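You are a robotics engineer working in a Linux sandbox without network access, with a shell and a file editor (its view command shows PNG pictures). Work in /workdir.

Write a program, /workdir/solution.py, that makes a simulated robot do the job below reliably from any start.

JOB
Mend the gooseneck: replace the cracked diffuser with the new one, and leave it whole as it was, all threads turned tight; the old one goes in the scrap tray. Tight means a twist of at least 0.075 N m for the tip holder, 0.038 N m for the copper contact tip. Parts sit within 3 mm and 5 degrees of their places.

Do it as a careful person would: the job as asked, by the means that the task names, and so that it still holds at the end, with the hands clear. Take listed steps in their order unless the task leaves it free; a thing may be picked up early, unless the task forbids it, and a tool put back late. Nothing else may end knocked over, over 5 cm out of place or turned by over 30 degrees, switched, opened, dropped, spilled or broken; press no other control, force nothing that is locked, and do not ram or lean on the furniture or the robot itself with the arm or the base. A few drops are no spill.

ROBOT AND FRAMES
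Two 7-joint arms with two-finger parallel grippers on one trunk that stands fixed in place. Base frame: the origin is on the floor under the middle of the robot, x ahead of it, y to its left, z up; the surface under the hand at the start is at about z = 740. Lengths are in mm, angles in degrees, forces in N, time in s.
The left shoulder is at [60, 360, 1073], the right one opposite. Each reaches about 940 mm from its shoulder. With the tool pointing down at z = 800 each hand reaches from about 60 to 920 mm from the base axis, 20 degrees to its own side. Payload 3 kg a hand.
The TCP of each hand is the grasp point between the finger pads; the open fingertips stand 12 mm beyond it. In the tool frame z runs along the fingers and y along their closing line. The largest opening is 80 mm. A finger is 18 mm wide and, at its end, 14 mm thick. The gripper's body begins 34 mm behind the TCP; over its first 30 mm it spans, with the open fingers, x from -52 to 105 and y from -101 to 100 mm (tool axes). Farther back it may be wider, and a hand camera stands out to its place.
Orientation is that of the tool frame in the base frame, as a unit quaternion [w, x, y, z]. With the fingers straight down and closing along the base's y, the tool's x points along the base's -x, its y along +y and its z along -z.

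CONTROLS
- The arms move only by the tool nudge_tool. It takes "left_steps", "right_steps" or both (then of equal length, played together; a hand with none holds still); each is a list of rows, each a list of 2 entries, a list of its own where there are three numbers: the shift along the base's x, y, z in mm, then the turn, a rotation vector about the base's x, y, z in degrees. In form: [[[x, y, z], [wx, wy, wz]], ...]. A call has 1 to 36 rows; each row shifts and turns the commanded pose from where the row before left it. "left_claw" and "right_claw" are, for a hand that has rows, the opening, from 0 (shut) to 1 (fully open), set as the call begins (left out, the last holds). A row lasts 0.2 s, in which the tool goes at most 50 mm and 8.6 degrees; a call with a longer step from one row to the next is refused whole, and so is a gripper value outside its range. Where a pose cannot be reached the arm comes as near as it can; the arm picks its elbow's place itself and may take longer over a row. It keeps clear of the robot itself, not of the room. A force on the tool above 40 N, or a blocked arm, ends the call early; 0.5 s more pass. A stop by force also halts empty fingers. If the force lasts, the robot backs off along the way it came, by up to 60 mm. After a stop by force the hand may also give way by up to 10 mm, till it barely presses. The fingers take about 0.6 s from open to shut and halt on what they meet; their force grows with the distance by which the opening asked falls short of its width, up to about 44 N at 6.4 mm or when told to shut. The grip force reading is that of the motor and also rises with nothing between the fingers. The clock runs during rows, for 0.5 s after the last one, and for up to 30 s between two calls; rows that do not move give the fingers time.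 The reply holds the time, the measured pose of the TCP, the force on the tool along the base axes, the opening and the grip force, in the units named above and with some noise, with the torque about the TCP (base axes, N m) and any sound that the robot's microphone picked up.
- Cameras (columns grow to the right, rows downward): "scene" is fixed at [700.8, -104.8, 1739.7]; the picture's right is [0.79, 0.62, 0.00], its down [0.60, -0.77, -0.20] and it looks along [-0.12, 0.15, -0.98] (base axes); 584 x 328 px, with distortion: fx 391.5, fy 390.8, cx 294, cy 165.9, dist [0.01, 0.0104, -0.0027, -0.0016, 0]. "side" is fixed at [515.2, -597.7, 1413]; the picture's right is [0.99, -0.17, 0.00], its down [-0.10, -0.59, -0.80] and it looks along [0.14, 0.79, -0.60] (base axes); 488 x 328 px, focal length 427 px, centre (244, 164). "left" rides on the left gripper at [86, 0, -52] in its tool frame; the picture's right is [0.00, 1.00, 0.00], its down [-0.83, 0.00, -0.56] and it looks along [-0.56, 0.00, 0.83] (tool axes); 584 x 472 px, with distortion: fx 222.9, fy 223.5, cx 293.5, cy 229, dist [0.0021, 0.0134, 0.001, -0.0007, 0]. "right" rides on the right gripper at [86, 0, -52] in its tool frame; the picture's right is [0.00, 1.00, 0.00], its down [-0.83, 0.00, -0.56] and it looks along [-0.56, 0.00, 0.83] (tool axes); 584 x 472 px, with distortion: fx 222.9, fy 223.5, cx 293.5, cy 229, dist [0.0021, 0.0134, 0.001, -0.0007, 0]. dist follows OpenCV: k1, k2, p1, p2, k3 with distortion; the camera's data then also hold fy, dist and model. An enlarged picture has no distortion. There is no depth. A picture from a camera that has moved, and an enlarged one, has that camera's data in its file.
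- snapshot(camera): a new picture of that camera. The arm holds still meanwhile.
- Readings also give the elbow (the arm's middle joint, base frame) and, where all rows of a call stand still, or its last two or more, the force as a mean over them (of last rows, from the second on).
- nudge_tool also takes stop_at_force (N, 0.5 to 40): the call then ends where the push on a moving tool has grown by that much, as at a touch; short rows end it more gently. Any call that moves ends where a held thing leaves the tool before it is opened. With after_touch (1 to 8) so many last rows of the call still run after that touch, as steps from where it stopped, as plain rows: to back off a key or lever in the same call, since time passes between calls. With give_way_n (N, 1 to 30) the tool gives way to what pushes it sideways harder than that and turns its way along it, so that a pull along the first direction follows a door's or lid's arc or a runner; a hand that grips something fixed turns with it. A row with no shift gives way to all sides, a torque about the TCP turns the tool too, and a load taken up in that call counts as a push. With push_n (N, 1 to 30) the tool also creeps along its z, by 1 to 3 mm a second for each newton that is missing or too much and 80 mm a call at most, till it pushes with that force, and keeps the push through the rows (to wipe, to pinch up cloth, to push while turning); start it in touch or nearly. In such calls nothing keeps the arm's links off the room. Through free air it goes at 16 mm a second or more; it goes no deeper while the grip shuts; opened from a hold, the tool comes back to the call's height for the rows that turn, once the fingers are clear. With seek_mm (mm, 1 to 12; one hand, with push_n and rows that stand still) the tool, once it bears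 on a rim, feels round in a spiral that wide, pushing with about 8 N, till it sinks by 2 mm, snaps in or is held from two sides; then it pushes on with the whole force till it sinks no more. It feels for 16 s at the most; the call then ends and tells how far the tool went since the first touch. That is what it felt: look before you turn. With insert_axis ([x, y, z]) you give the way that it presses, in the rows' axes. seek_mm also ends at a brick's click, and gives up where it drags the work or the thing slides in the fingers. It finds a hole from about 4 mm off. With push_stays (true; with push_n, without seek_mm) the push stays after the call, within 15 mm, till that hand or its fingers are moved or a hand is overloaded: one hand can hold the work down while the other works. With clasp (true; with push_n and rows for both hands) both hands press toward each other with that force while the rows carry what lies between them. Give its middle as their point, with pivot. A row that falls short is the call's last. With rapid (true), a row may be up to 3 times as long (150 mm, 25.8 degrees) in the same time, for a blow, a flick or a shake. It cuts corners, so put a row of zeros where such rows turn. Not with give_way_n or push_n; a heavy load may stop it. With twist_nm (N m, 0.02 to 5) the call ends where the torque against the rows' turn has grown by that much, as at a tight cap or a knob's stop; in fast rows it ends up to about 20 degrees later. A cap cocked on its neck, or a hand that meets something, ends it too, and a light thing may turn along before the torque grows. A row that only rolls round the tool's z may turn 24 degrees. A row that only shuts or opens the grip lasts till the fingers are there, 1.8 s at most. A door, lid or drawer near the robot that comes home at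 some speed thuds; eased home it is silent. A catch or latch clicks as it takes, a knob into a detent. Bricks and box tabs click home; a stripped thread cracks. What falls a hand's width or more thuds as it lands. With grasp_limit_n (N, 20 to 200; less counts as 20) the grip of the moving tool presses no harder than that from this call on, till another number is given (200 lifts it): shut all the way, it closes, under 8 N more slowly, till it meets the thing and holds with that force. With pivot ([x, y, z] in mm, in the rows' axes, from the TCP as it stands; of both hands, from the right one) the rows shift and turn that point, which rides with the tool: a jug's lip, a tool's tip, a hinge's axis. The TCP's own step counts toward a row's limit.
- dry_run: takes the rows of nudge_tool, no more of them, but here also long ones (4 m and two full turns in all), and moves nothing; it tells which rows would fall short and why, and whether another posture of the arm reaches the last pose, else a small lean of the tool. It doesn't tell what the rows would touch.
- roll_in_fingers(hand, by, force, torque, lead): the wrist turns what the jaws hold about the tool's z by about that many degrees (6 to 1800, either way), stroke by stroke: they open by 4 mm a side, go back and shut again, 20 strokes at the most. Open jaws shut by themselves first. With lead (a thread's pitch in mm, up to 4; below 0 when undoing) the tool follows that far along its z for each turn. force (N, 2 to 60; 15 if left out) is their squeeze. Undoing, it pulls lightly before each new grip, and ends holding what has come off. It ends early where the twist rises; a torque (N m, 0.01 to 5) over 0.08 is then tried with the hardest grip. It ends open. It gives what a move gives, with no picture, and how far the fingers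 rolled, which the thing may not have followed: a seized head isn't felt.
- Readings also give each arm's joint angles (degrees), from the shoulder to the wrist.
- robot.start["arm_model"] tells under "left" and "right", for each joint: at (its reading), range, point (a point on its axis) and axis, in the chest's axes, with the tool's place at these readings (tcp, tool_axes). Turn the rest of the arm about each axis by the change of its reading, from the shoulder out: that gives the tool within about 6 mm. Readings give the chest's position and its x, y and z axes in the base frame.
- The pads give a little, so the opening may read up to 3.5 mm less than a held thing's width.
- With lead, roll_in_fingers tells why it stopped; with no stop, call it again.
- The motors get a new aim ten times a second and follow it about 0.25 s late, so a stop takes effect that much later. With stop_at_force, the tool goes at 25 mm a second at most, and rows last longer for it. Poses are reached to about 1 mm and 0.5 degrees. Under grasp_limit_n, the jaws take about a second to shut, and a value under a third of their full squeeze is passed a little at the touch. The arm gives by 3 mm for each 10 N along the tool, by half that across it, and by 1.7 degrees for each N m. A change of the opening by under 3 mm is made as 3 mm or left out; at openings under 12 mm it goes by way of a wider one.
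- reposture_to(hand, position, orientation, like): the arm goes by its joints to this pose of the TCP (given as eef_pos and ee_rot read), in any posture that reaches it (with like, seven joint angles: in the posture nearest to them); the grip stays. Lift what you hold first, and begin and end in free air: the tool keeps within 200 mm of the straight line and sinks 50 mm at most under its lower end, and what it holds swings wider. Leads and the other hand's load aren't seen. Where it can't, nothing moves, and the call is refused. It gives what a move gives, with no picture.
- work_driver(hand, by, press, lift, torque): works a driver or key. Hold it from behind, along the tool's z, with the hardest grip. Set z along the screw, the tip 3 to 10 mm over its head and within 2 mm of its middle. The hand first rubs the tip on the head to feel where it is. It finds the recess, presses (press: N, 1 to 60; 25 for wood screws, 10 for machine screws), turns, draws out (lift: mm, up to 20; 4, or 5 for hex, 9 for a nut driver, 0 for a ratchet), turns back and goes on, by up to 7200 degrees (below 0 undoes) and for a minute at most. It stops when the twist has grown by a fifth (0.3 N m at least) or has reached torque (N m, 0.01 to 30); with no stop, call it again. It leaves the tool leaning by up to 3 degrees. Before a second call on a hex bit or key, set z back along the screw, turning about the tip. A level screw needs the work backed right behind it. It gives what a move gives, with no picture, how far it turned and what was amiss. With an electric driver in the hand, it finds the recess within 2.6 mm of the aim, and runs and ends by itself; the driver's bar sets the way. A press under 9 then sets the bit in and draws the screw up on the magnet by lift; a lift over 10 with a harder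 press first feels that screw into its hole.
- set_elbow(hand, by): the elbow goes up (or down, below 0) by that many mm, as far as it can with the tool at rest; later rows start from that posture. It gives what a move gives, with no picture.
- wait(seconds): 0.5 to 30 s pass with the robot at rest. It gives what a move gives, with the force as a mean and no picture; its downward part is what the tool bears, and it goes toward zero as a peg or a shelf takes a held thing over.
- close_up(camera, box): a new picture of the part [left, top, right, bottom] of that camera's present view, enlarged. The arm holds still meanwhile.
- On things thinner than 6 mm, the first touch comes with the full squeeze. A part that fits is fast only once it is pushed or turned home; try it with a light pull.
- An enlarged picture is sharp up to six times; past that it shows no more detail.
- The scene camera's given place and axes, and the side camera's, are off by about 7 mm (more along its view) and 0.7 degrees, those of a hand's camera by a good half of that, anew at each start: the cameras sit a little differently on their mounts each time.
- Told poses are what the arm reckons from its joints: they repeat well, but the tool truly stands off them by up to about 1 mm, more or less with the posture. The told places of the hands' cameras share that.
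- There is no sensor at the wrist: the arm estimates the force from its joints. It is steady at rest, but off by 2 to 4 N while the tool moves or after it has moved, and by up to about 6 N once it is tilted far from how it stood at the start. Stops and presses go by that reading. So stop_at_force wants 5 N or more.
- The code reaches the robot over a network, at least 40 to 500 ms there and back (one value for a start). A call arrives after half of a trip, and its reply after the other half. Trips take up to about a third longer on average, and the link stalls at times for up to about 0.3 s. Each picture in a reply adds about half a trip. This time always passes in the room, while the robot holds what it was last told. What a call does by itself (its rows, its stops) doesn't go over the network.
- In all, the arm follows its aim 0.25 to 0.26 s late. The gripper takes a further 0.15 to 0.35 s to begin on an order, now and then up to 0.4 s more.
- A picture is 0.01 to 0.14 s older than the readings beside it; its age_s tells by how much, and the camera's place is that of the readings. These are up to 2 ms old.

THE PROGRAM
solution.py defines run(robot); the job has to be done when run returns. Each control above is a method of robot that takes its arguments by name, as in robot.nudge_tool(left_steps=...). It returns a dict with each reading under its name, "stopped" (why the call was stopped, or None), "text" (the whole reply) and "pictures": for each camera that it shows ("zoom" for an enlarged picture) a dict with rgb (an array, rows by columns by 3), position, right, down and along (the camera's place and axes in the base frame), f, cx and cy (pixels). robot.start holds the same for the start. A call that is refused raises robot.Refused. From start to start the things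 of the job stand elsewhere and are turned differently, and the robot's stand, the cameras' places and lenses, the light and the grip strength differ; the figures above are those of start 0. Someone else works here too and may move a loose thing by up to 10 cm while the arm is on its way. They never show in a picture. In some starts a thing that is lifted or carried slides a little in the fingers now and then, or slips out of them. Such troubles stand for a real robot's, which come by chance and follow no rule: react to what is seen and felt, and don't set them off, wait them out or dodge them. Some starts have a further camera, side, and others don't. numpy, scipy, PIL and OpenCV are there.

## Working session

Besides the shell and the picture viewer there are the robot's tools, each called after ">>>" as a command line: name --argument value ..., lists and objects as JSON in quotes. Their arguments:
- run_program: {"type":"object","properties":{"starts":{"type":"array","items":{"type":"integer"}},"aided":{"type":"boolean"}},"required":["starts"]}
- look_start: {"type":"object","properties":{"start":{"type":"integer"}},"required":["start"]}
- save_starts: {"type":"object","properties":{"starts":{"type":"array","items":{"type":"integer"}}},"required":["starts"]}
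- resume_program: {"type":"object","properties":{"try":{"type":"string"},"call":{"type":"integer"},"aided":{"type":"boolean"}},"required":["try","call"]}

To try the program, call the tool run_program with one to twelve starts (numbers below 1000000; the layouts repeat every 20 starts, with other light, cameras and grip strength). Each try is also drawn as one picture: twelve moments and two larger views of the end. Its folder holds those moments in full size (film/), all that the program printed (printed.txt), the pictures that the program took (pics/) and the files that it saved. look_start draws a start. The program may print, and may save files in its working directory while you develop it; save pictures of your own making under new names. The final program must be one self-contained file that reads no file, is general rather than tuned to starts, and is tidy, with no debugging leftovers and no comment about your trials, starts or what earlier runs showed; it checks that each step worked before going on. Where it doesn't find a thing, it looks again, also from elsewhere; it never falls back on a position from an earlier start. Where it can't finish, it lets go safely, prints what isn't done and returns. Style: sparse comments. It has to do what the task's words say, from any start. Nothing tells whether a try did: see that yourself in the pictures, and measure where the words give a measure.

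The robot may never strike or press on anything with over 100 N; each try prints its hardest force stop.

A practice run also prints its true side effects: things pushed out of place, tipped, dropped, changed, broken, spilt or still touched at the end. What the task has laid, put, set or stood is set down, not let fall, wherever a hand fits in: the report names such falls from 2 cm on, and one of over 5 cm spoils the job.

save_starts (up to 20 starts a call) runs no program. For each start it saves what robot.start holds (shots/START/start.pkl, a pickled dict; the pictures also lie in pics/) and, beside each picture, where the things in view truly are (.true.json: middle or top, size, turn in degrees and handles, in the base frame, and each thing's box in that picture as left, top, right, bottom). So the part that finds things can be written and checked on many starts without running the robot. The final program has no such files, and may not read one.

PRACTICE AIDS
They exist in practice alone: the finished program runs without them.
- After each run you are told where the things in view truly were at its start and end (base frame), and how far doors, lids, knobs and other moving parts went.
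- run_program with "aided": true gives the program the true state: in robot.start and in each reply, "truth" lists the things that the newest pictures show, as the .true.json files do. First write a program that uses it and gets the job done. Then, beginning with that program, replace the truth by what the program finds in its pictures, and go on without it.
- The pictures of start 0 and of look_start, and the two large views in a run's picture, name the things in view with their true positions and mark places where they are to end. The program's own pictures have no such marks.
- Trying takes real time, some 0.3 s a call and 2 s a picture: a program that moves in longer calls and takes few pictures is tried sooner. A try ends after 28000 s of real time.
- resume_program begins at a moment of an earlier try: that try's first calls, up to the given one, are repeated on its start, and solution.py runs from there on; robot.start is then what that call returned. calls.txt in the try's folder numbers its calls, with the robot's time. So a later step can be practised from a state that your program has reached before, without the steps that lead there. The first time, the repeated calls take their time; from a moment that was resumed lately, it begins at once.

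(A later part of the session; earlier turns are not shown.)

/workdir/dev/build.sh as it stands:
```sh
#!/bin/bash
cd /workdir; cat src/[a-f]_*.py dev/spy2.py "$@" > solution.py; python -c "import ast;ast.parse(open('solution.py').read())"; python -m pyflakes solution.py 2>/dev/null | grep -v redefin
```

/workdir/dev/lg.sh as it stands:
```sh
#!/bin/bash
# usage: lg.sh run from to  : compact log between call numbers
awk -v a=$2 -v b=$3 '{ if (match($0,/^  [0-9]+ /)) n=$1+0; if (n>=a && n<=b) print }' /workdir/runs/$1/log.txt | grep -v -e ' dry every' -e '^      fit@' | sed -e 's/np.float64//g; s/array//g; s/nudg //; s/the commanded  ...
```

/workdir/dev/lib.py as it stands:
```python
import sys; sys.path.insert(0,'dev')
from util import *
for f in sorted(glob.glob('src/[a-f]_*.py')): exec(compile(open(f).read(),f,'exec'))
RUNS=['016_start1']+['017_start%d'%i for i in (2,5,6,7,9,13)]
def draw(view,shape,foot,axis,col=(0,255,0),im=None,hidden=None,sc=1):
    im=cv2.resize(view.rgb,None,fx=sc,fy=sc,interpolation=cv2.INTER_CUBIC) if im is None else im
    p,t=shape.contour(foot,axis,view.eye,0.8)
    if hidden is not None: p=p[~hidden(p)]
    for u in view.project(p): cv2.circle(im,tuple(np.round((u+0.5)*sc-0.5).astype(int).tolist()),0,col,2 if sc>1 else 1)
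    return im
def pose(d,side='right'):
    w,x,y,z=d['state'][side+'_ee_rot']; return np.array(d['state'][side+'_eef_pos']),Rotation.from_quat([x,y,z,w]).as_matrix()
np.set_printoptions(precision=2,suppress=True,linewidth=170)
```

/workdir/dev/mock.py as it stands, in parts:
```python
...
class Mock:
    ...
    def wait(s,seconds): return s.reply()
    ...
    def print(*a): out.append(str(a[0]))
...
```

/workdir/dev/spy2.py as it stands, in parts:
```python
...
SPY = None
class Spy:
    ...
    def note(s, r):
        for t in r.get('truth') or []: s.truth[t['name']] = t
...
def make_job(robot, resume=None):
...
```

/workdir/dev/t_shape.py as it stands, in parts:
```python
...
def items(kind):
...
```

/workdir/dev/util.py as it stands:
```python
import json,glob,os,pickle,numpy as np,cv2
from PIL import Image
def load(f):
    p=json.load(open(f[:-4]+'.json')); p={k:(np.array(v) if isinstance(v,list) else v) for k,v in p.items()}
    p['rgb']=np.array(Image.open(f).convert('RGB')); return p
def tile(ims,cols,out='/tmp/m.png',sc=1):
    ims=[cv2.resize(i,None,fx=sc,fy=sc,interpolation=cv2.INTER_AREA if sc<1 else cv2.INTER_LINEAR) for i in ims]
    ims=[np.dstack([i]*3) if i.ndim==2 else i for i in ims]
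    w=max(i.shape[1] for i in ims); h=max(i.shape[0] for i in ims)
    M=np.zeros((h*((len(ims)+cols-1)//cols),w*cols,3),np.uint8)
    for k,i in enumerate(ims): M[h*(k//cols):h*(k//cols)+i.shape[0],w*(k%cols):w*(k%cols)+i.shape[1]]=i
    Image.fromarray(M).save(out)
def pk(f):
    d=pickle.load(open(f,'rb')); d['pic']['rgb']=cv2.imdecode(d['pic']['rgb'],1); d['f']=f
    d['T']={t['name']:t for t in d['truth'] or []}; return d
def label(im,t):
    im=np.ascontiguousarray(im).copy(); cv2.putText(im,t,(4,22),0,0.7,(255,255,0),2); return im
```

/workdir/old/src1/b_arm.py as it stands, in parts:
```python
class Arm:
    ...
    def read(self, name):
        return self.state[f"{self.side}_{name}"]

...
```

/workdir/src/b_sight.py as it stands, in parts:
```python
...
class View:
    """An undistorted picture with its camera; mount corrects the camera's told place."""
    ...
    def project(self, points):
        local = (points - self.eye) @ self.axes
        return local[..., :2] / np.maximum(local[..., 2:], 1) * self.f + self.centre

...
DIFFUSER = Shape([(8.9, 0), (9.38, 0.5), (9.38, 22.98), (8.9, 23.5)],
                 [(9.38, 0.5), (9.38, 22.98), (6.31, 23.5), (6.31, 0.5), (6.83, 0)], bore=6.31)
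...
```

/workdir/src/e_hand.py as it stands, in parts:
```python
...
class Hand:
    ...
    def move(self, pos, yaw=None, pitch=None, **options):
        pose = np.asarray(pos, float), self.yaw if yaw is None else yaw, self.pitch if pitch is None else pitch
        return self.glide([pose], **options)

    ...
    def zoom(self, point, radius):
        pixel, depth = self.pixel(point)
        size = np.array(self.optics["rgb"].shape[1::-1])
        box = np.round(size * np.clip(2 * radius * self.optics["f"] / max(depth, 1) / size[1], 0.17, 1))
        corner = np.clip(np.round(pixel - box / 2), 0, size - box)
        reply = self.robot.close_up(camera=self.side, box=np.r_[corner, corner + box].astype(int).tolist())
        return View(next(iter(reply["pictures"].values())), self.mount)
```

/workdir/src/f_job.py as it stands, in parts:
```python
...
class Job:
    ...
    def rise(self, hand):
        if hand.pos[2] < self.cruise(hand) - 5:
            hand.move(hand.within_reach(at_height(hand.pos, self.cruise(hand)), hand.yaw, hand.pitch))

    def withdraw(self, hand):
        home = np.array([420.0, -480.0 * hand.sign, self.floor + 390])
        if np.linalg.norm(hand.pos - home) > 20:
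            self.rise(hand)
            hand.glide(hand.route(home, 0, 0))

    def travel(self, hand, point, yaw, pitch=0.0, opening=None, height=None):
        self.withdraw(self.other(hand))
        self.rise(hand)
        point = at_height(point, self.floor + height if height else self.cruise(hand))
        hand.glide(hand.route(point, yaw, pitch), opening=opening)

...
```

```bash
cd /workdir && dev/lg.sh 026_start48 310 1000 200 | grep -v 'REC.*False' | awk '/REC|WAY|!!!|HELD|@@/ {print prev; print; prev=""; next} {prev=$0}' | grep -v '^$' | head -70; python - <<'E'
import glob,pickle,numpy as np
for run in ('026_start49',):
    last=None
    for f in sorted(glob.glob(f'runs/{run}/d/*.pk'),key=lambda s:int(s.split('/')[-1].split('_')[0])):
        d=pickle.load(open(f,'rb')); s=d['state']
        k=(tuple(np.round(s['left_elbow'],-1)))
        if k!=last: print(f.split('/')[-1], s['left_eef_pos'], s['left_elbow'], s['left_joint angles'])
        last=k
E
```

```text
 336 t545 r _claw=1.0 [740.7, -317.4, 1006.2] y3.6 p-0.1 F[-0.6, -0.9, 1.1] w79.8 g0 
 REC new diffuser True 0.70  foot_h 9.7 TRUE [660.0, -54.0, 757.0] tilt 90
 456 t620 r _claw=1.0 [662.8, -370.1, 1005.2] y-0.9 p0.3 F[1.0, -1.7, 0.1] w79.8 g0 
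 REC new diffuser True 0.68  foot_h 8.6 TRUE [660.0, -54.0, 757.0] tilt 90
 459 t622 r _claw=1.0 [806.4, -410.0, 1005.2] y-3.7 p0.1 F[-0.6, -0.1, 0.4] w79.8 g0 
 WAY right new diffuser ((28.52), ([ 826.06, -418.05, 755.75]), 81.80, 32, (42.76), ([0., 0., 0.]))
 578 t703 r _claw=1.0 [627.1, -410.0, 1004.7] y-4.8 p0.5 F[0.3, -0.9, 0.9] w79.8 g0 
 REC new diffuser True 0.73  foot_h 8.2 TRUE [660.0, -54.0, 757.0] tilt 90
 581 t705 r _claw=1.0 [843.7, -414.7, 1005.2] y-4.4 p-0.3 F[0.3, -1.4, -1.3] w79.8 g0 
 WAY right new diffuser None
 WAY left new diffuser None
 WAY right new diffuser ((-59.14), ([ 864.05, -416.62, 755.45]), 0, 15, 34, ([ -0., -90., 0.]))
 585 t718 r force=8.0 [864.8, -416.7, 783.8] y0.0 p15.2 F[0.1, -1.9, 1.3] w34.3 g0 row 7 : TOUCH; 
!!! the fingers do not get down beside the new diffuser
 784 t842 r _claw=1.0 [410.4, 222.2, 1005.0] y59.3 p-0.0 F[0.1, -1.0, 0.2] w80.1 g0 
 REC new diffuser True 0.67  foot_h 8.4 TRUE [660.0, -54.0, 757.0] tilt 90
 792 t855 l [421.3, 479.6, 1128.4] y-0.2 p-0.3 F[-0.1, 0.4, -1.9] w80.1 g0 
 WAY right new diffuser ((78.05), ([639.09, 196.04, 754.97]), 77.02, 16, (28.76), ([0., 0., 0.]))
 949 t984 l _claw=1.0 [651.3, 223.7, 1005.1] y-114.7 p-0.3 F[0.7, 0.8, -0.5] w80.1 g0 
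 REC new diffuser True 0.72  foot_h 9.5 TRUE [660.0, -54.0, 757.0] tilt 90
 955 t994 r _claw=1.0 [357.5, 169.5, 1004.1] y162.4 p0.1 F[-0.8, -0.7, 0.6] w80.1 g0 
 WAY right new diffuser ((-67.70), ([339.04, 176.16, 754.3 ]), 165, 0, 39, ([-83.15, 34.44, 0. ]))
 979 t1030 r _claw=1.0 [183.5, 190.6, 1100.3] y77.7 p0.2 F[-0.6, -0.1, -0.3] w79.4 g0 right hand out of reach, approached as far as the arm can: row 3 (row 3: the arm would meet the other arm; short b
!!! the right arm was stopped or fell short
 993 t1038 r _claw=1.0 [187.1, 191.5, 1100.3] y77.1 p0.0 F[-0.6, -0.2, 0.1] w79.4 g0 right hand out of reach, approached as far as the arm can: row 3 (row 3: the arm would meet the other arm; short by
!!! the right arm was stopped or fell short
003_right.pk [600.0, 215.2, 1130.1] [138.9, 339.0, 1389.0] [7.0, -0.1, 8.0, 109.8, -0.1, 70.3, 15.3]
022_right.pk [500.1, 214.3, 1130.2] [43.1, 350.3, 1398.9] [8.5, -17.2, 8.9, 128.3, 2.8, 68.4, 15.6]
028_zoom.pk [420.1, 480.8, 1129.6] [-43.2, 370.1, 1383.0] [-4.1, -32.5, -12.2, 140.7, -6.9, 71.9, -12.3]
044_zoom.pk [659.8, -58.7, 1005.8] [284.1, 232.9, 1274.1] [25.0, 37.8, 14.0, 74.2, -9.1, 69.2, 39.1]
046_zoom.pk [656.7, -58.2, 944.9] [291.0, 230.0, 1264.1] [25.2, 39.9, 13.2, 79.8, -9.9, 60.9, 40.3]
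048_zoom.pk [655.7, -57.9, 941.2] [310.1, 253.0, 1253.9] [15.1, 43.0, 27.5, 78.9, -21.0, 63.3, -44.4]
050_zoom.pk [655.6, -58.0, 942.6] [326.9, 277.0, 1242.1] [6.0, 47.3, 41.3, 78.5, -32.1, 66.1, -129.1]
052_zoom.pk [655.7, -57.8, 1005.6] [317.0, 279.9, 1257.9] [4.9, 44.4, 44.7, 74.8, -31.0, 72.9, -129.9]
057_zoom.pk [420.9, 480.5, 1129.9] [1.9, 251.0, 1375.0] [-46.6, -35.0, 23.5, 140.5, 14.1, 72.9, -31.6]
098_zoom.pk [421.5, 480.5, 1130.0] [0.8, 251.8, 1374.8] [-46.3, -34.9, 23.3, 140.5, 14.0, 72.8, -31.4]
103_zoom.pk [659.4, -59.3, 907.8] [343.0, 283.9, 1216.1] [3.4, 53.2, 45.9, 77.6, -39.1, 65.5, 53.6]
119_left.pk [680.3, 207.2, 1100.6] [244.0, 406.0, 1339.0] [-36.3, 26.1, 60.7, 93.6, -23.6, 74.3, 14.5]
129_zoom.pk [672.5, 169.2, 1005.6] [270.8, 407.0, 1317.0] [-31.4, 32.0, 57.4, 100.9, -30.2, 63.7, 18.8]
133_zoom.pk [692.1, 163.9, 792.6] [351.0, 398.2, 1216.9] [-17.9, 52.2, 40.0, 97.5, -43.6, 47.1, 42.1]
139_zoom.pk [674.9, 168.2, 1005.3] [274.1, 407.1, 1315.9] [-30.8, 32.5, 57.2, 100.2, -30.6, 64.1, 19.4]
143_zoom.pk [693.1, 162.0, 794.8] [359.2, 462.0, 1155.2] [-32.0, 68.0, 61.7, 95.0, -67.8, 61.8, -128.4]
149_zoom.pk [674.6, 169.3, 1004.9] [272.1, 405.0, 1317.1] [-30.4, 31.9, 56.2, 100.4, -29.1, 63.7, 18.0]
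153_zoom.pk [692.8, 161.8, 794.8] [365.9, 381.1, 1185.2] [-14.0, 58.5, 40.6, 82.6, -32.5, 67.2, 33.2]
159_zoom.pk [675.0, 168.7, 1004.6] [271.0, 400.9, 1319.0] [-29.1, 31.2, 54.6, 100.4, -28.4, 63.2, 17.3]
163_zoom.pk [693.7, 162.3, 794.1] [338.1, 378.9, 1244.0] [-12.4, 45.5, 29.8, 106.3, -56.3, 27.3, 56.6]
169_zoom.pk [677.0, 167.9, 1004.2] [271.9, 397.0, 1319.0] [-27.8, 30.9, 53.3, 99.9, -27.9, 63.2, 17.0]
173_zoom.pk [694.9, 159.7, 793.5] [346.9, 375.0, 1226.9] [-12.1, 49.2, 33.2, 97.4, -36.3, 44.3, 58.8]
177_left.pk [675.7, 165.6, 1098.9] [251.1, 385.0, 1337.2] [-28.2, 25.9, 55.9, 91.6, -22.4, 74.7, 13.7]
188_zoom.pk [673.8, 165.5, 1006.1] [269.0, 396.1, 1321.1] [-28.0, 30.2, 53.4, 100.6, -27.0, 62.8, 16.9]
192_zoom.pk [694.7, 159.9, 792.8] [350.0, 462.0, 1182.0] [-32.2, 61.6, 55.6, 103.5, -81.3, 45.9, -114.9]
198_zoom.pk [676.3, 165.9, 1005.2] [270.0, 393.0, 1321.1] [-26.7, 30.1, 51.8, 99.9, -26.1, 62.8, 16.0]
202_zoom.pk [694.9, 159.3, 793.9] [359.1, 444.0, 1173.1] [-28.4, 63.5, 56.1, 94.9, -61.7, 57.4, -110.1]
208_zoom.pk [675.2, 164.7, 1004.3] [270.1, 393.0, 1321.1] [-26.8, 30.0, 51.9, 100.2, -26.1, 62.6, 16.3]
217_zoom.pk [662.2, 192.2, 1005.7] [250.0, 397.9, 1336.0] [-31.1, 25.8, 52.7, 105.3, -23.8, 60.6, 15.3]
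221_zoom.pk [691.2, 160.4, 794.2] [372.1, 423.0, 1144.0] [-24.0, 69.2, 58.1, 81.6, -51.1, 75.0, -138.9]
227_zoom.pk [672.5, 167.1, 1004.6] [265.8, 388.9, 1325.1] [-25.9, 28.7, 50.3, 100.9, -24.5, 62.2, 15.2]
231_zoom.pk [692.6, 159.5, 794.9] [361.0, 378.1, 1198.9] [-12.6, 55.1, 35.9, 86.1, -23.8, 60.6, 47.7]
235_left.pk [672.8, 165.4, 1099.7] [242.9, 377.0, 1343.1] [-25.9, 23.5, 52.2, 92.7, -19.5, 73.5, 12.3]
246_zoom.pk [671.8, 165.7, 1005.5] [266.1, 389.1, 1324.9] [-25.8, 28.6, 50.4, 100.9, -24.4, 62.3, 15.5]
250_zoom.pk [692.5, 159.5, 792.1] [369.0, 431.1, 1148.9] [-25.5, 67.9, 56.4, 83.9, -46.6, 69.3, -121.7]
256_zoom.pk [673.0, 164.9, 1005.1] [263.2, 381.0, 1328.1] [-23.3, 27.4, 47.3, 101.0, -22.7, 61.4, 14.7]
260_zoom.pk [693.2, 158.2, 793.1] [335.0, 348.9, 1249.1] [-4.6, 43.7, 23.5, 104.8, -51.4, 30.7, 75.2]
264_left.pk [673.2, 164.0, 1100.8] [241.0, 373.1, 1343.9] [-24.3, 22.6, 50.1, 92.8, -18.1, 72.8, 11.1]
274_zoom.pk [420.0, 480.3, 1129.1] [-0.1, 251.9, 1375.0] [-45.9, -35.0, 23.0, 140.8, 13.7, 72.8, -30.9]
330_left.pk [624.2, -96.4, 1099.6] [305.0, 258.0, 1264.0] [8.6, 44.2, 51.8, 63.5, -33.5, 86.4, 14.8]
335_zoom.pk [420.0, 480.5, 1131.1] [3.0, 242.1, 1372.0] [-48.6, -36.1, 25.2, 140.8, 15.2, 72.9, -32.9]
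390_left.pk [624.4, -97.3, 1099.4] [307.2, 258.1, 1261.1] [8.1, 45.0, 53.2, 63.1, -34.5, 86.9, 14.9]
395_zoom.pk [420.0, 480.4, 1130.6] [7.1, 236.1, 1371.1] [-50.8, -36.5, 26.9, 140.6, 16.3, 73.5, -33.3]
448_left.pk [624.4, -96.3, 1100.1] [308.0, 259.9, 1261.0] [7.2, 45.4, 54.8, 63.4, -35.8, 87.1, 15.3]
460_left.pk [407.3, -93.8, 1099.8] [193.0, 331.1, 1370.0] [-24.7, 18.7, 84.3, 110.0, -20.0, 69.2, 14.0]
```

```bash
cd /workdir && for n in 173 231 260; do grep -A2 "fit@$n " runs/026_start49/log.txt | cut -c1-200; done; cat dev/show.py; python dev/show.py 4 0.6 026_start49:173,231,260,133,119,129 026_start48:172,175
```

```text
      fit@173 DIFFUSER [695.99 159.75 743.3 ] [0.01 0.   1.  ] 0.96
      REC cracked diffuser False 0.96 tint [-0.36  0.27  0.08] foot_h 3.1  TRUE [696.0, 160.0, 756.0] tilt 0
  174 t416 wait r conds=2.0 [419.9, -479.7, 1130.0] y-0.2 p0.1 F[-1.5, -0.4, -0.5] w31.5 g0 
      fit@231 DIFFUSER [693.02 159.41 743.12] [0.01 0.   1.  ] 0.95
      REC cracked diffuser False 0.95 tint [-0.35  0.27  0.07] foot_h 2.9  TRUE [694.0, 160.0, 756.0] tilt 0
  232 t600 wait r conds=2.0 [420.1, -479.9, 1130.1] y-0.2 p0.1 F[-0.4, 1.6, 0.8] w31.5 g0 
      fit@260 DIFFUSER [694.12 159.12 743.89] [0.01 0.   1.  ] 0.97
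      REC cracked diffuser False 0.97 tint [-0.34  0.28  0.07] foot_h 3.7  TRUE [694.0, 159.0, 756.0] tilt 0
  261 t671 wait r conds=2.0 [420.2, -479.9, 1130.1] y-0.2 p0.1 F[-0.7, 0.7, -1.0] w31.5 g0 
exec(open('dev/lib.py').read())
ims=[]
for a in sys.argv[3:]:
    r,ns=a.split(':')
    for n in ns.split(','):
        for f in glob.glob(f'runs/{r}/d/{int(n):03d}_*.pk'):
            d=pk(f); v=View(d['pic']); im=np.clip(v.rgb.astype(float)*min(2.5,110/np.median(v.rgb)),0,255).astype(np.uint8); t=''
            for sh,(foot,axis,share),eye,axes in d['fits']:
                v.eye,v.axes=eye,axes; im=draw(v,globals()[sh],foot,axis,im=im); t+=f' {sh[:3]} {share:.2f}'
            ims.append(label(im,f'{r[-2:]}:{n}'+t))
tile(ims,int(sys.argv[1]),sc=float(sys.argv[2]))
```

View /tmp/m.png

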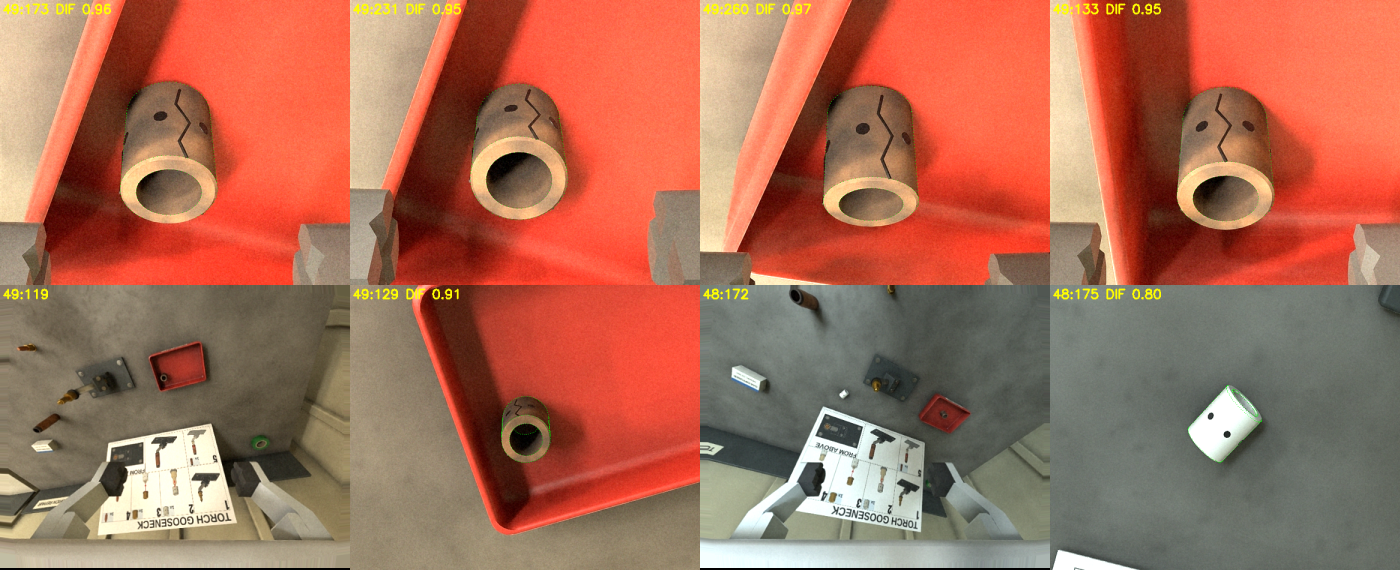

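```bash
cd /workdir && cat dev/recstat.py; python - <<'E'
import re,glob,numpy as np
import matplotlib; matplotlib.use('Agg')
E
python - <<'E'
import re,glob,numpy as np
out={}
for f in glob.glob('runs/02[0-9]_*/log.txt'):
    L=open(f).read().split('\n'); fit=None
    for l in L:
        m=re.match(r'\s+fit@(\d+) DIFFUSER \[(.*?)\] \[(.*?)\]',l)
        if m: fit=(int(m[1]),np.array(m[2].split(),float)+11.75*np.array(m[3].split(),float))
        m=re.match(r'\s+REC (\w+) diffuser (\w+) ([\d.]+) tint \[(.*?)\].*TRUE \[(.*?)\]',l)
        if m and float(m[3])>0.7:
            t=np.array(m[4].split(),float); c=np.array(m[5].split(','),float)
            if np.linalg.norm(c-fit[1])<12: out.setdefault(m[1],[]).append((t[0],t[1],t[2],t[1]*0.6+t[2],f[5:16],fit[0]))
for k,v in out.items():
    a=np.array([x[:4] for x in v]); print(k,len(a)); print(np.percentile(a,[0,2,10,50,90,98,100],axis=0).round(2))
    for x in sorted(v,key=lambda x:x[3]*(1 if k!='new' else -1))[:6]: print('  ',x)
    for x in sorted(v,key=lambda x:x[0]*(-1 if k!='new' else 1))[:6]: print('  b',x)
E
```

```text
import re,glob,sys,numpy as np
L={'NOZZLE':84,'HOLDER':41,'DIFFUSER':23.5}
num=lambda s:np.array([float(x) for x in re.findall(r'-?\d+\.?\d*',s)])
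rows=[]
for f in sorted(sum([glob.glob(f'runs/{p}_*/log.txt') for p in sys.argv[1:]],[])):
    z=0
    for l in open(f):
        m=re.match(r'  (\d+) t\d+ .*?\[([^\]]*)\]',l)
        if m: z=num(m[2])[2]
        m=re.match(r'\s+fit@(\d+) (\w+) \[([^\]]*)\] \[([^\]]*)\] ([\d.]+)',l)
        if m: fit=m
        m=re.match(r'\s+REC (.*?) (True|False) ([\d.]+) tint (.*?) foot_h (\S+)\s+TRUE \[([^\]]*)\]',l)
        if m:
            foot,ax=num(fit[3]),num(fit[4]); c=foot+ax*(9 if fit[2]=='HOLDER' else L[fit[2]]/2); e=np.linalg.norm(c-num(m[6]))
            rows.append((m[1],e<16,float(m[3]),z,m[2],f[5:-8],fit[1],m[4],round(e,1),float(m[5])))
for name in sorted({r[0] for r in rows}):
    for ok in (True,False):
        rr=[r for r in rows if r[0]==name and r[1]==ok]
        print(name,'true' if ok else 'false',len(rr),np.histogram([r[2] for r in rr],[0,.4,.5,.6,.65,.7,.75,.8,.85,.9,1.01])[0])
print('low true'); 
for r in sorted([r for r in rows if r[1] and r[2]<0.83],key=lambda r:r[2])[:40]: print(r)
print('high false')
for r in sorted([r for r in rows if not r[1] and r[2]>0.6],key=lambda r:-r[2])[:14]: print(r)
new 177
[[-0.25 -0.05 -0.08 -0.11]
 [-0.18 -0.05 -0.06 -0.09]
 [ 0.3  -0.04 -0.05 -0.07]
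 [ 0.57 -0.02 -0.03 -0.05]
 [ 0.79  0.01  0.03  0.04]
 [ 0.89  0.03  0.12  0.13]
 [ 0.96  0.06  0.16  0.2 ]]
   (np.float64(0.2), np.float64(0.06), np.float64(0.16), np.float64(0.196), '026_start45', 179)
   (np.float64(-0.04), np.float64(0.04), np.float64(0.14), np.float64(0.164), '022_start36', 116)
   (np.float64(-0.23), np.float64(0.04), np.float64(0.14), np.float64(0.164), '026_start45', 164)
   (np.float64(-0.25), np.float64(0.02), np.float64(0.12), np.float64(0.132), '026_start48', 207)
   (np.float64(-0.09), np.float64(0.03), np.float64(0.11), np.float64(0.128), '026_start47', 148)
   (np.float64(-0.25), np.float64(0.01), np.float64(0.12), np.float64(0.126), '022_start35', 128)
  b (np.float64(-0.25), np.float64(0.01), np.float64(0.12), np.float64(0.126), '022_start35', 128)
  b (np.float64(-0.25), np.float64(0.02), np.float64(0.12), np.float64(0.132), '026_start48', 207)
  b (np.float64(-0.23), np.float64(0.04), np.float64(0.14), np.float64(0.164), '026_start45', 164)
  b (np.float64(-0.23), np.float64(0.01), np.float64(0.06), np.float64(0.066), '026_start43', 143)
  b (np.float64(-0.14), np.float64(0.01), np.float64(0.08), np.float64(0.08600000000000001), '026_start40', 173)
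  b (np.float64(-0.09), np.float64(0.03), np.float64(0.11), np.float64(0.128), '026_start47', 148)
cracked 111
[[-0.96  0.23  0.07  0.23]
 [-0.85  0.24  0.08  0.24]
 [-0.65  0.28  0.1   0.27]
 [-0.38  0.31  0.12  0.31]
 [-0.11  0.34  0.25  0.45]
 [ 0.05  0.43  0.28  0.51]
 [ 0.11  0.53  0.32  0.6 ]]
   (np.float64(-0.35), np.float64(0.27), np.float64(0.07), np.float64(0.232), '026_start49', 231)
   (np.float64(-0.26), np.float64(0.23), np.float64(0.1), np.float64(0.23800000000000002), '026_start41', 116)
   (np.float64(-0.34), np.float64(0.28), np.float64(0.07), np.float64(0.23800000000000002), '026_start49', 260)
   (np.float64(-0.36), np.float64(0.27), np.float64(0.08), np.float64(0.242), '026_start49', 173)
   (np.float64(-0.49), np.float64(0.29), np.float64(0.08), np.float64(0.254), '026_start41', 179)
   (np.float64(-0.19), np.float64(0.24), np.float64(0.12), np.float64(0.264), '026_start41', 118)
  b (np.float64(0.11), np.float64(0.34), np.float64(0.25), np.float64(0.454), '022_start32', 79)
  b (np.float64(0.05), np.float64(0.32), np.float64(0.21), np.float64(0.402), '020_start2/', 86)
  b (np.float64(0.05), np.float64(0.34), np.float64(0.24), np.float64(0.444), '022_start39', 92)
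  b (np.float64(0.03), np.float64(0.35), np.float64(0.25), np.float64(0.45999999999999996), '022_start36', 79)
  b (np.float64(-0.0), np.float64(0.34), np.float64(0.24), np.float64(0.444), '026_start42', 82)
  b (np.float64(-0.02), np.float64(0.34), np.float64(0.25), np.float64(0.454), '022_start28', 81)Traceback (most recent call last):
  File "<stdin>", line 2, in <module>
ModuleNotFoundError: No module named 'matplotlib'
```

```bash
cd /workdir && sed -n '458,474p' runs/026_start49/calls.txt | cut -c1-150; cat > dev/x4.py <<'E'
def run(robot):
    job = make_job(robot, ('026_start49', 102)); r = SPY
    h = job.helper
    def show(t, x): _bi.print(t, x['clock'], x['left_eef_pos'], x['left_elbow'], x['left_joint angles'], x['text'].split('\n')[-1][:100] if 'leant' in x['text'] else '')
    show('now', r.wait(seconds=0.5))
    show('elbow', r.set_elbow(hand='left', by=150)); h.note(r.last)
    for k in range(4):
        h.move(h.pos + (np.array([420, 480, 1130.]) - h.pos) / (4 - k), h.yaw * (3 - k) / (4 - k), 0); show('go', r.last)
    show('elbow', r.set_elbow(hand='left', by=150)); h.note(r.last)
    h.move([660, -60, 1005], 0, 0); show('post', r.last)
    show('elbow', r.set_elbow(hand='left', by=150)); h.note(r.last)
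    show('elbow', r.set_elbow(hand='left', by=150)); h.note(r.last)
    h.move([420, 480, 1130.], 0, 0); show('home', r.last)
E
ls runs/026_start49/st; dev/build.sh dev/x4.py
```

```text
458 947.2 s close_up
459 949.4 s nudge_tool
460 949.6 s snapshot
461 949.8 s close_up
462 950.3 s close_up
463 950.8 s close_up
464 951.1 s close_up
465 951.6 s close_up
466 952.2 s close_up
467 952.5 s close_up
468 953.2 s close_up
469 953.5 s close_up
470 953.9 s close_up
471 957.5 s nudge_tool
472 958.6 s nudge_tool
473 961.3 s nudge_tool
474 963.3 s nudge_tool
000.pk
024.pk
039.pk
052.pk
076.pk
098.pk
471.pk
481.pk
```

```bash
cd /workdir && sed -i "s/026_start49', 102/026_start49', 98/" dev/x4.py && dev/build.sh dev/x4.py
```

```text
(no output)
```

>>> resume_program --try "026_start49" --call 470

```text
start 49: the program ran to its end; ended at 975 s after 11 calls; force stops 0; side effects: tn worn was dropped, not set down; picture: runs/027_start49/film.png
truly, at the start (base frame, mm): new diffuser middle [531.0, -268.0, 752.0], turned 61.0 degrees; copper contact tip middle [660.0, -60.0, 906.0], turned -90.0 degrees; copper gas nozzle middle [660.0, -60.0, 879.0], turned -90.0 degrees; scrap tray inside top [680.0, 210.0, 744.0], turned -90.0 degrees; scrap tray middle [680.0, 210.0, 755.0], turned -90.0 degrees
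truly, at the end (base frame, mm): new diffuser middle [531.0, -268.0, 752.0], turned 61.0 degrees; tip holder middle [535.0, -160.0, 749.0], turned 110.0 degrees; copper contact tip middle [535.0, -160.0, 767.0], turned 110.0 degrees; copper gas nozzle middle [735.0, -259.0, 782.0], turned -80.0 degrees; cracked diffuser middle [694.0, 159.0, 756.0], turned -90.0 degrees; scrap tray inside top [681.0, 205.0, 744.0], turned -91.0 degrees
now 955.1 [407.7, -93.7, 1099.7] [194.0, 331.0, 1370.1] [-24.6, 18.8, 84.3, 109.9, -19.9, 69.3, 14.0] 
elbow 957.1 [407.9, -93.8, 1100.1] [127.9, 288.1, 1383.8] [19.0, 3.5, 34.2, 110.6, -2.0, 66.5, 1.3] 
go 959.0 [411.0, 50.1, 1107.4] [31.0, 329.9, 1397.1] [13.7, -17.0, 25.5, 129.8, 8.0, 65.8, -4.5] 
go 960.8 [413.5, 192.9, 1115.1] [-34.9, 353.0, 1385.0] [8.3, -30.7, 14.8, 141.3, 8.2, 68.6, -8.1] 
go 962.6 [416.7, 336.9, 1122.4] [-61.0, 352.1, 1375.9] [-0.9, -36.4, 4.0, 145.2, 2.3, 71.1, -11.6] 
go 964.5 [420.8, 479.9, 1130.4] [-40.0, 351.0, 1384.1] [-10.7, -32.4, -6.6, 141.1, -3.7, 71.0, -15.2] 
elbow 965.4 [420.8, 479.5, 1130.4] [-40.0, 351.0, 1384.1] [-10.7, -32.4, -6.5, 141.2, -3.7, 71.0, -15.2] 
post 969.3 [659.3, -59.2, 1004.7] [290.3, 241.1, 1272.0] [21.2, 38.6, 19.4, 74.1, -12.5, 69.5, 41.0] 
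elbow 970.2 [659.6, -59.2, 1004.9] [290.3, 241.1, 1272.0] [21.2, 38.5, 19.4, 74.2, -12.5, 69.4, 41.0] 
elbow 971.2 [659.5, -59.2, 1004.9] [290.3, 241.1, 1272.0] [21.2, 38.5, 19.4, 74.2, -12.5, 69.4, 41.0] 
home 975.0 [420.0, 479.8, 1128.9] [-37.9, 347.2, 1384.1] [-12.1, -32.2, -5.3, 141.2, -3.1, 71.0, -15.4]
```

```bash
cd /workdir && ls runs/026_start48/d | sed -n '60,200p' | grep -v zoom | tr '\n' ' '; python dev/show.py 3 0.8 026_start48:287,275,299,323,9,5
```

```text
1052_right.pk 124_left.pk 134_left.pk 147_right.pk 172_right.pk 192_right.pk 214_right.pk 223_right.pk 230_right.pk 242_right.pk 254_right.pk 266_right.pk 275_right.pk 287_right.pk 299_right.pk 305_right.pk 312_left.pk 325_right.pk 
```

View /tmp/m.png

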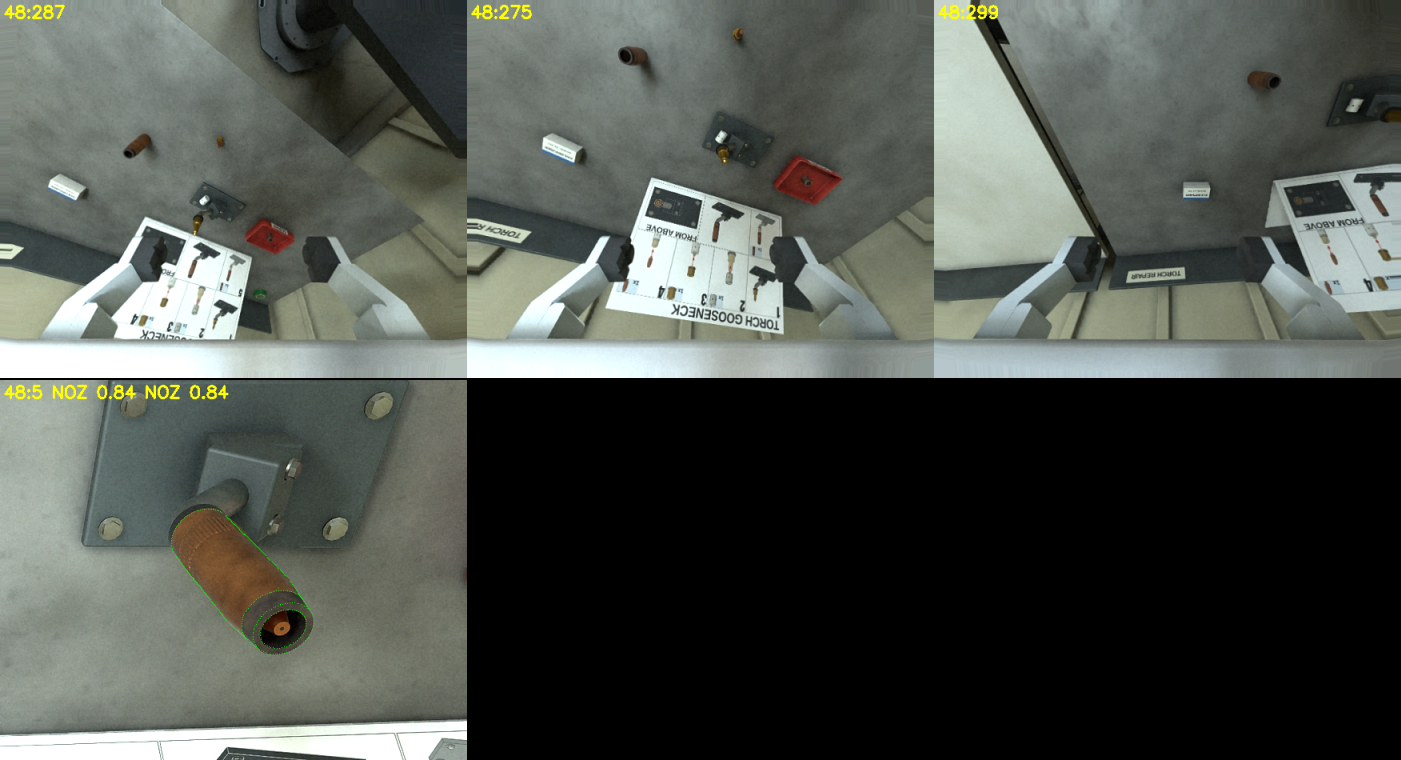

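```bash
cd /workdir && ls runs/026_start48/st; cat > dev/x4.py <<'E'
def run(robot):
    job = make_job(robot, ('026_start48', int(sorted(_os.listdir('/workdir/runs/026_start48/st'))[-3][:3]))); h = job.main
    job.withdraw(job.helper)
    job.travel(h, job.post + [-70, 0, 0], 0, 0, 80)
    h.move(job.post + [-75, 0, job.floor + 75], 0, 15)
    h.zoom(job.post + [0, 20, job.floor + 55], 70)
    job.travel(h, job.post + [0, -70, 0], 90, 0, 80)
    h.move(job.post + [0, -75, job.floor + 65], 90, 25)
    h.zoom(job.post + [0, 10, job.floor + 50], 70)
    job.rise(h)
E
dev/build.sh dev/x4.py
```

```text
000.pk
006.pk
021.pk
034.pk
056.pk
1063.pk
1064.pk
109.pk
136.pk
```

>>> resume_program --try "026_start48" --call 310

```text
start 48: the program crashed; ended at 526 s after 0 calls; force stops 0; side effects: none; picture: runs/028_start48/film.png
truly, at the start (base frame, mm): new diffuser middle [805.0, -206.0, 752.0], turned 79.0 degrees; copper contact tip middle [660.0, -60.0, 906.0], turned -90.0 degrees; copper gas nozzle middle [660.0, -60.0, 879.0], turned -90.0 degrees; scrap tray inside top [680.0, 210.0, 744.0], turned -90.0 degrees; scrap tray middle [680.0, 210.0, 755.0], turned -90.0 degrees
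truly, at the end (base frame, mm): new diffuser middle [660.0, -54.0, 757.0], turned 81.0 degrees; tip holder middle [486.0, -109.0, 749.0], turned 153.0 degrees; copper contact tip middle [486.0, -109.0, 767.0], turned 153.0 degrees; copper gas nozzle middle [586.0, -260.0, 782.0], turned -80.0 degrees; cracked diffuser middle [679.0, 211.0, 756.0], turned -91.0 degrees; scrap tray inside top [680.0, 210.0, 744.0], turned -90.0 degrees
Traceback (most recent call last):
  File "solution.py", line 1470, in run
    job = make_job(robot, ('026_start48', int(sorted(_os.listdir('/workdir/runs/026_start48/st'))[-3][:3]))); h = job.main
  File "solution.py", line 1456, in make_job
    st = _pk.load(open(f'/workdir/runs/{resume[0]}/st/{resume[1]:03d}.pk', 'rb')); START = st['start']
                  ~~~~^^^^^^^^^^^^^^^^^^^^^^^^^^^^^^^^^^^^^^^^^^^^^^^^^^^^^^^^^^
FileNotFoundError: [Errno 2] No such file or directory: '/workdir/runs/026_start48/st/106.pk'
```

```bash
cd /workdir && sed -i "s/int(sorted(.*\[:3\])/136/" dev/x4.py && dev/build.sh dev/x4.py
```

```text
(no output)
```

>>> resume_program --try "026_start48" --call 310

```text
start 48: the program ran to its end; ended at 541 s after 8 calls; force stops 0; side effects: none; picture: runs/029_start48/film.png
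truly, at the start (base frame, mm): new diffuser middle [805.0, -206.0, 752.0], turned 79.0 degrees; copper contact tip middle [660.0, -60.0, 906.0], turned -90.0 degrees; copper gas nozzle middle [660.0, -60.0, 879.0], turned -90.0 degrees; scrap tray inside top [680.0, 210.0, 744.0], turned -90.0 degrees; scrap tray middle [680.0, 210.0, 755.0], turned -90.0 degrees
truly, at the end (base frame, mm): new diffuser middle [660.0, -54.0, 757.0], turned 81.0 degrees; tip holder middle [486.0, -109.0, 749.0], turned 153.0 degrees; copper contact tip middle [486.0, -109.0, 767.0], turned 153.0 degrees; copper gas nozzle middle [586.0, -260.0, 782.0], turned -80.0 degrees; cracked diffuser middle [679.0, 211.0, 756.0], turned -91.0 degrees; scrap tray inside top [680.0, 210.0, 744.0], turned -90.0 degrees; gooseneck leaflet middle [929.0, 40.0, 873.0], turned -87.0 degrees; spare parts carton middle [840.0, -390.0, 755.0], turned -98.0 degrees; scrap tray middle [680.0, 210.0, 755.0], turned -90.0 degrees
```

```bash
cd /workdir && cat > /tmp/t.py <<'E'
exec(open('dev/lib.py').read())
ims=[]
post=np.array([660,-60,740.])
for k,f in enumerate(sorted(glob.glob('runs/029_start48/d/*.pk'))):
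    d=pk(f); v=View(d['pic']); im=cv2.resize(np.clip(v.rgb*1.6,0,255).astype(np.uint8),None,fx=1.5,fy=1.5)
    for a in range(-30,81,10):
        for z in range(10,111,10):
            p=post+([0,a,z] if k==0 else [a-20,0,z]); u=(v.project(p)*1.5).astype(int)
            cv2.circle(im,tuple(u.tolist()),3 if a==0 or z%50==0 else 1,(0,255,0),-1)
    ims.append(im)
tile(ims,2,sc=0.9)
E
python /tmp/t.py
```

```text
(no output)
```

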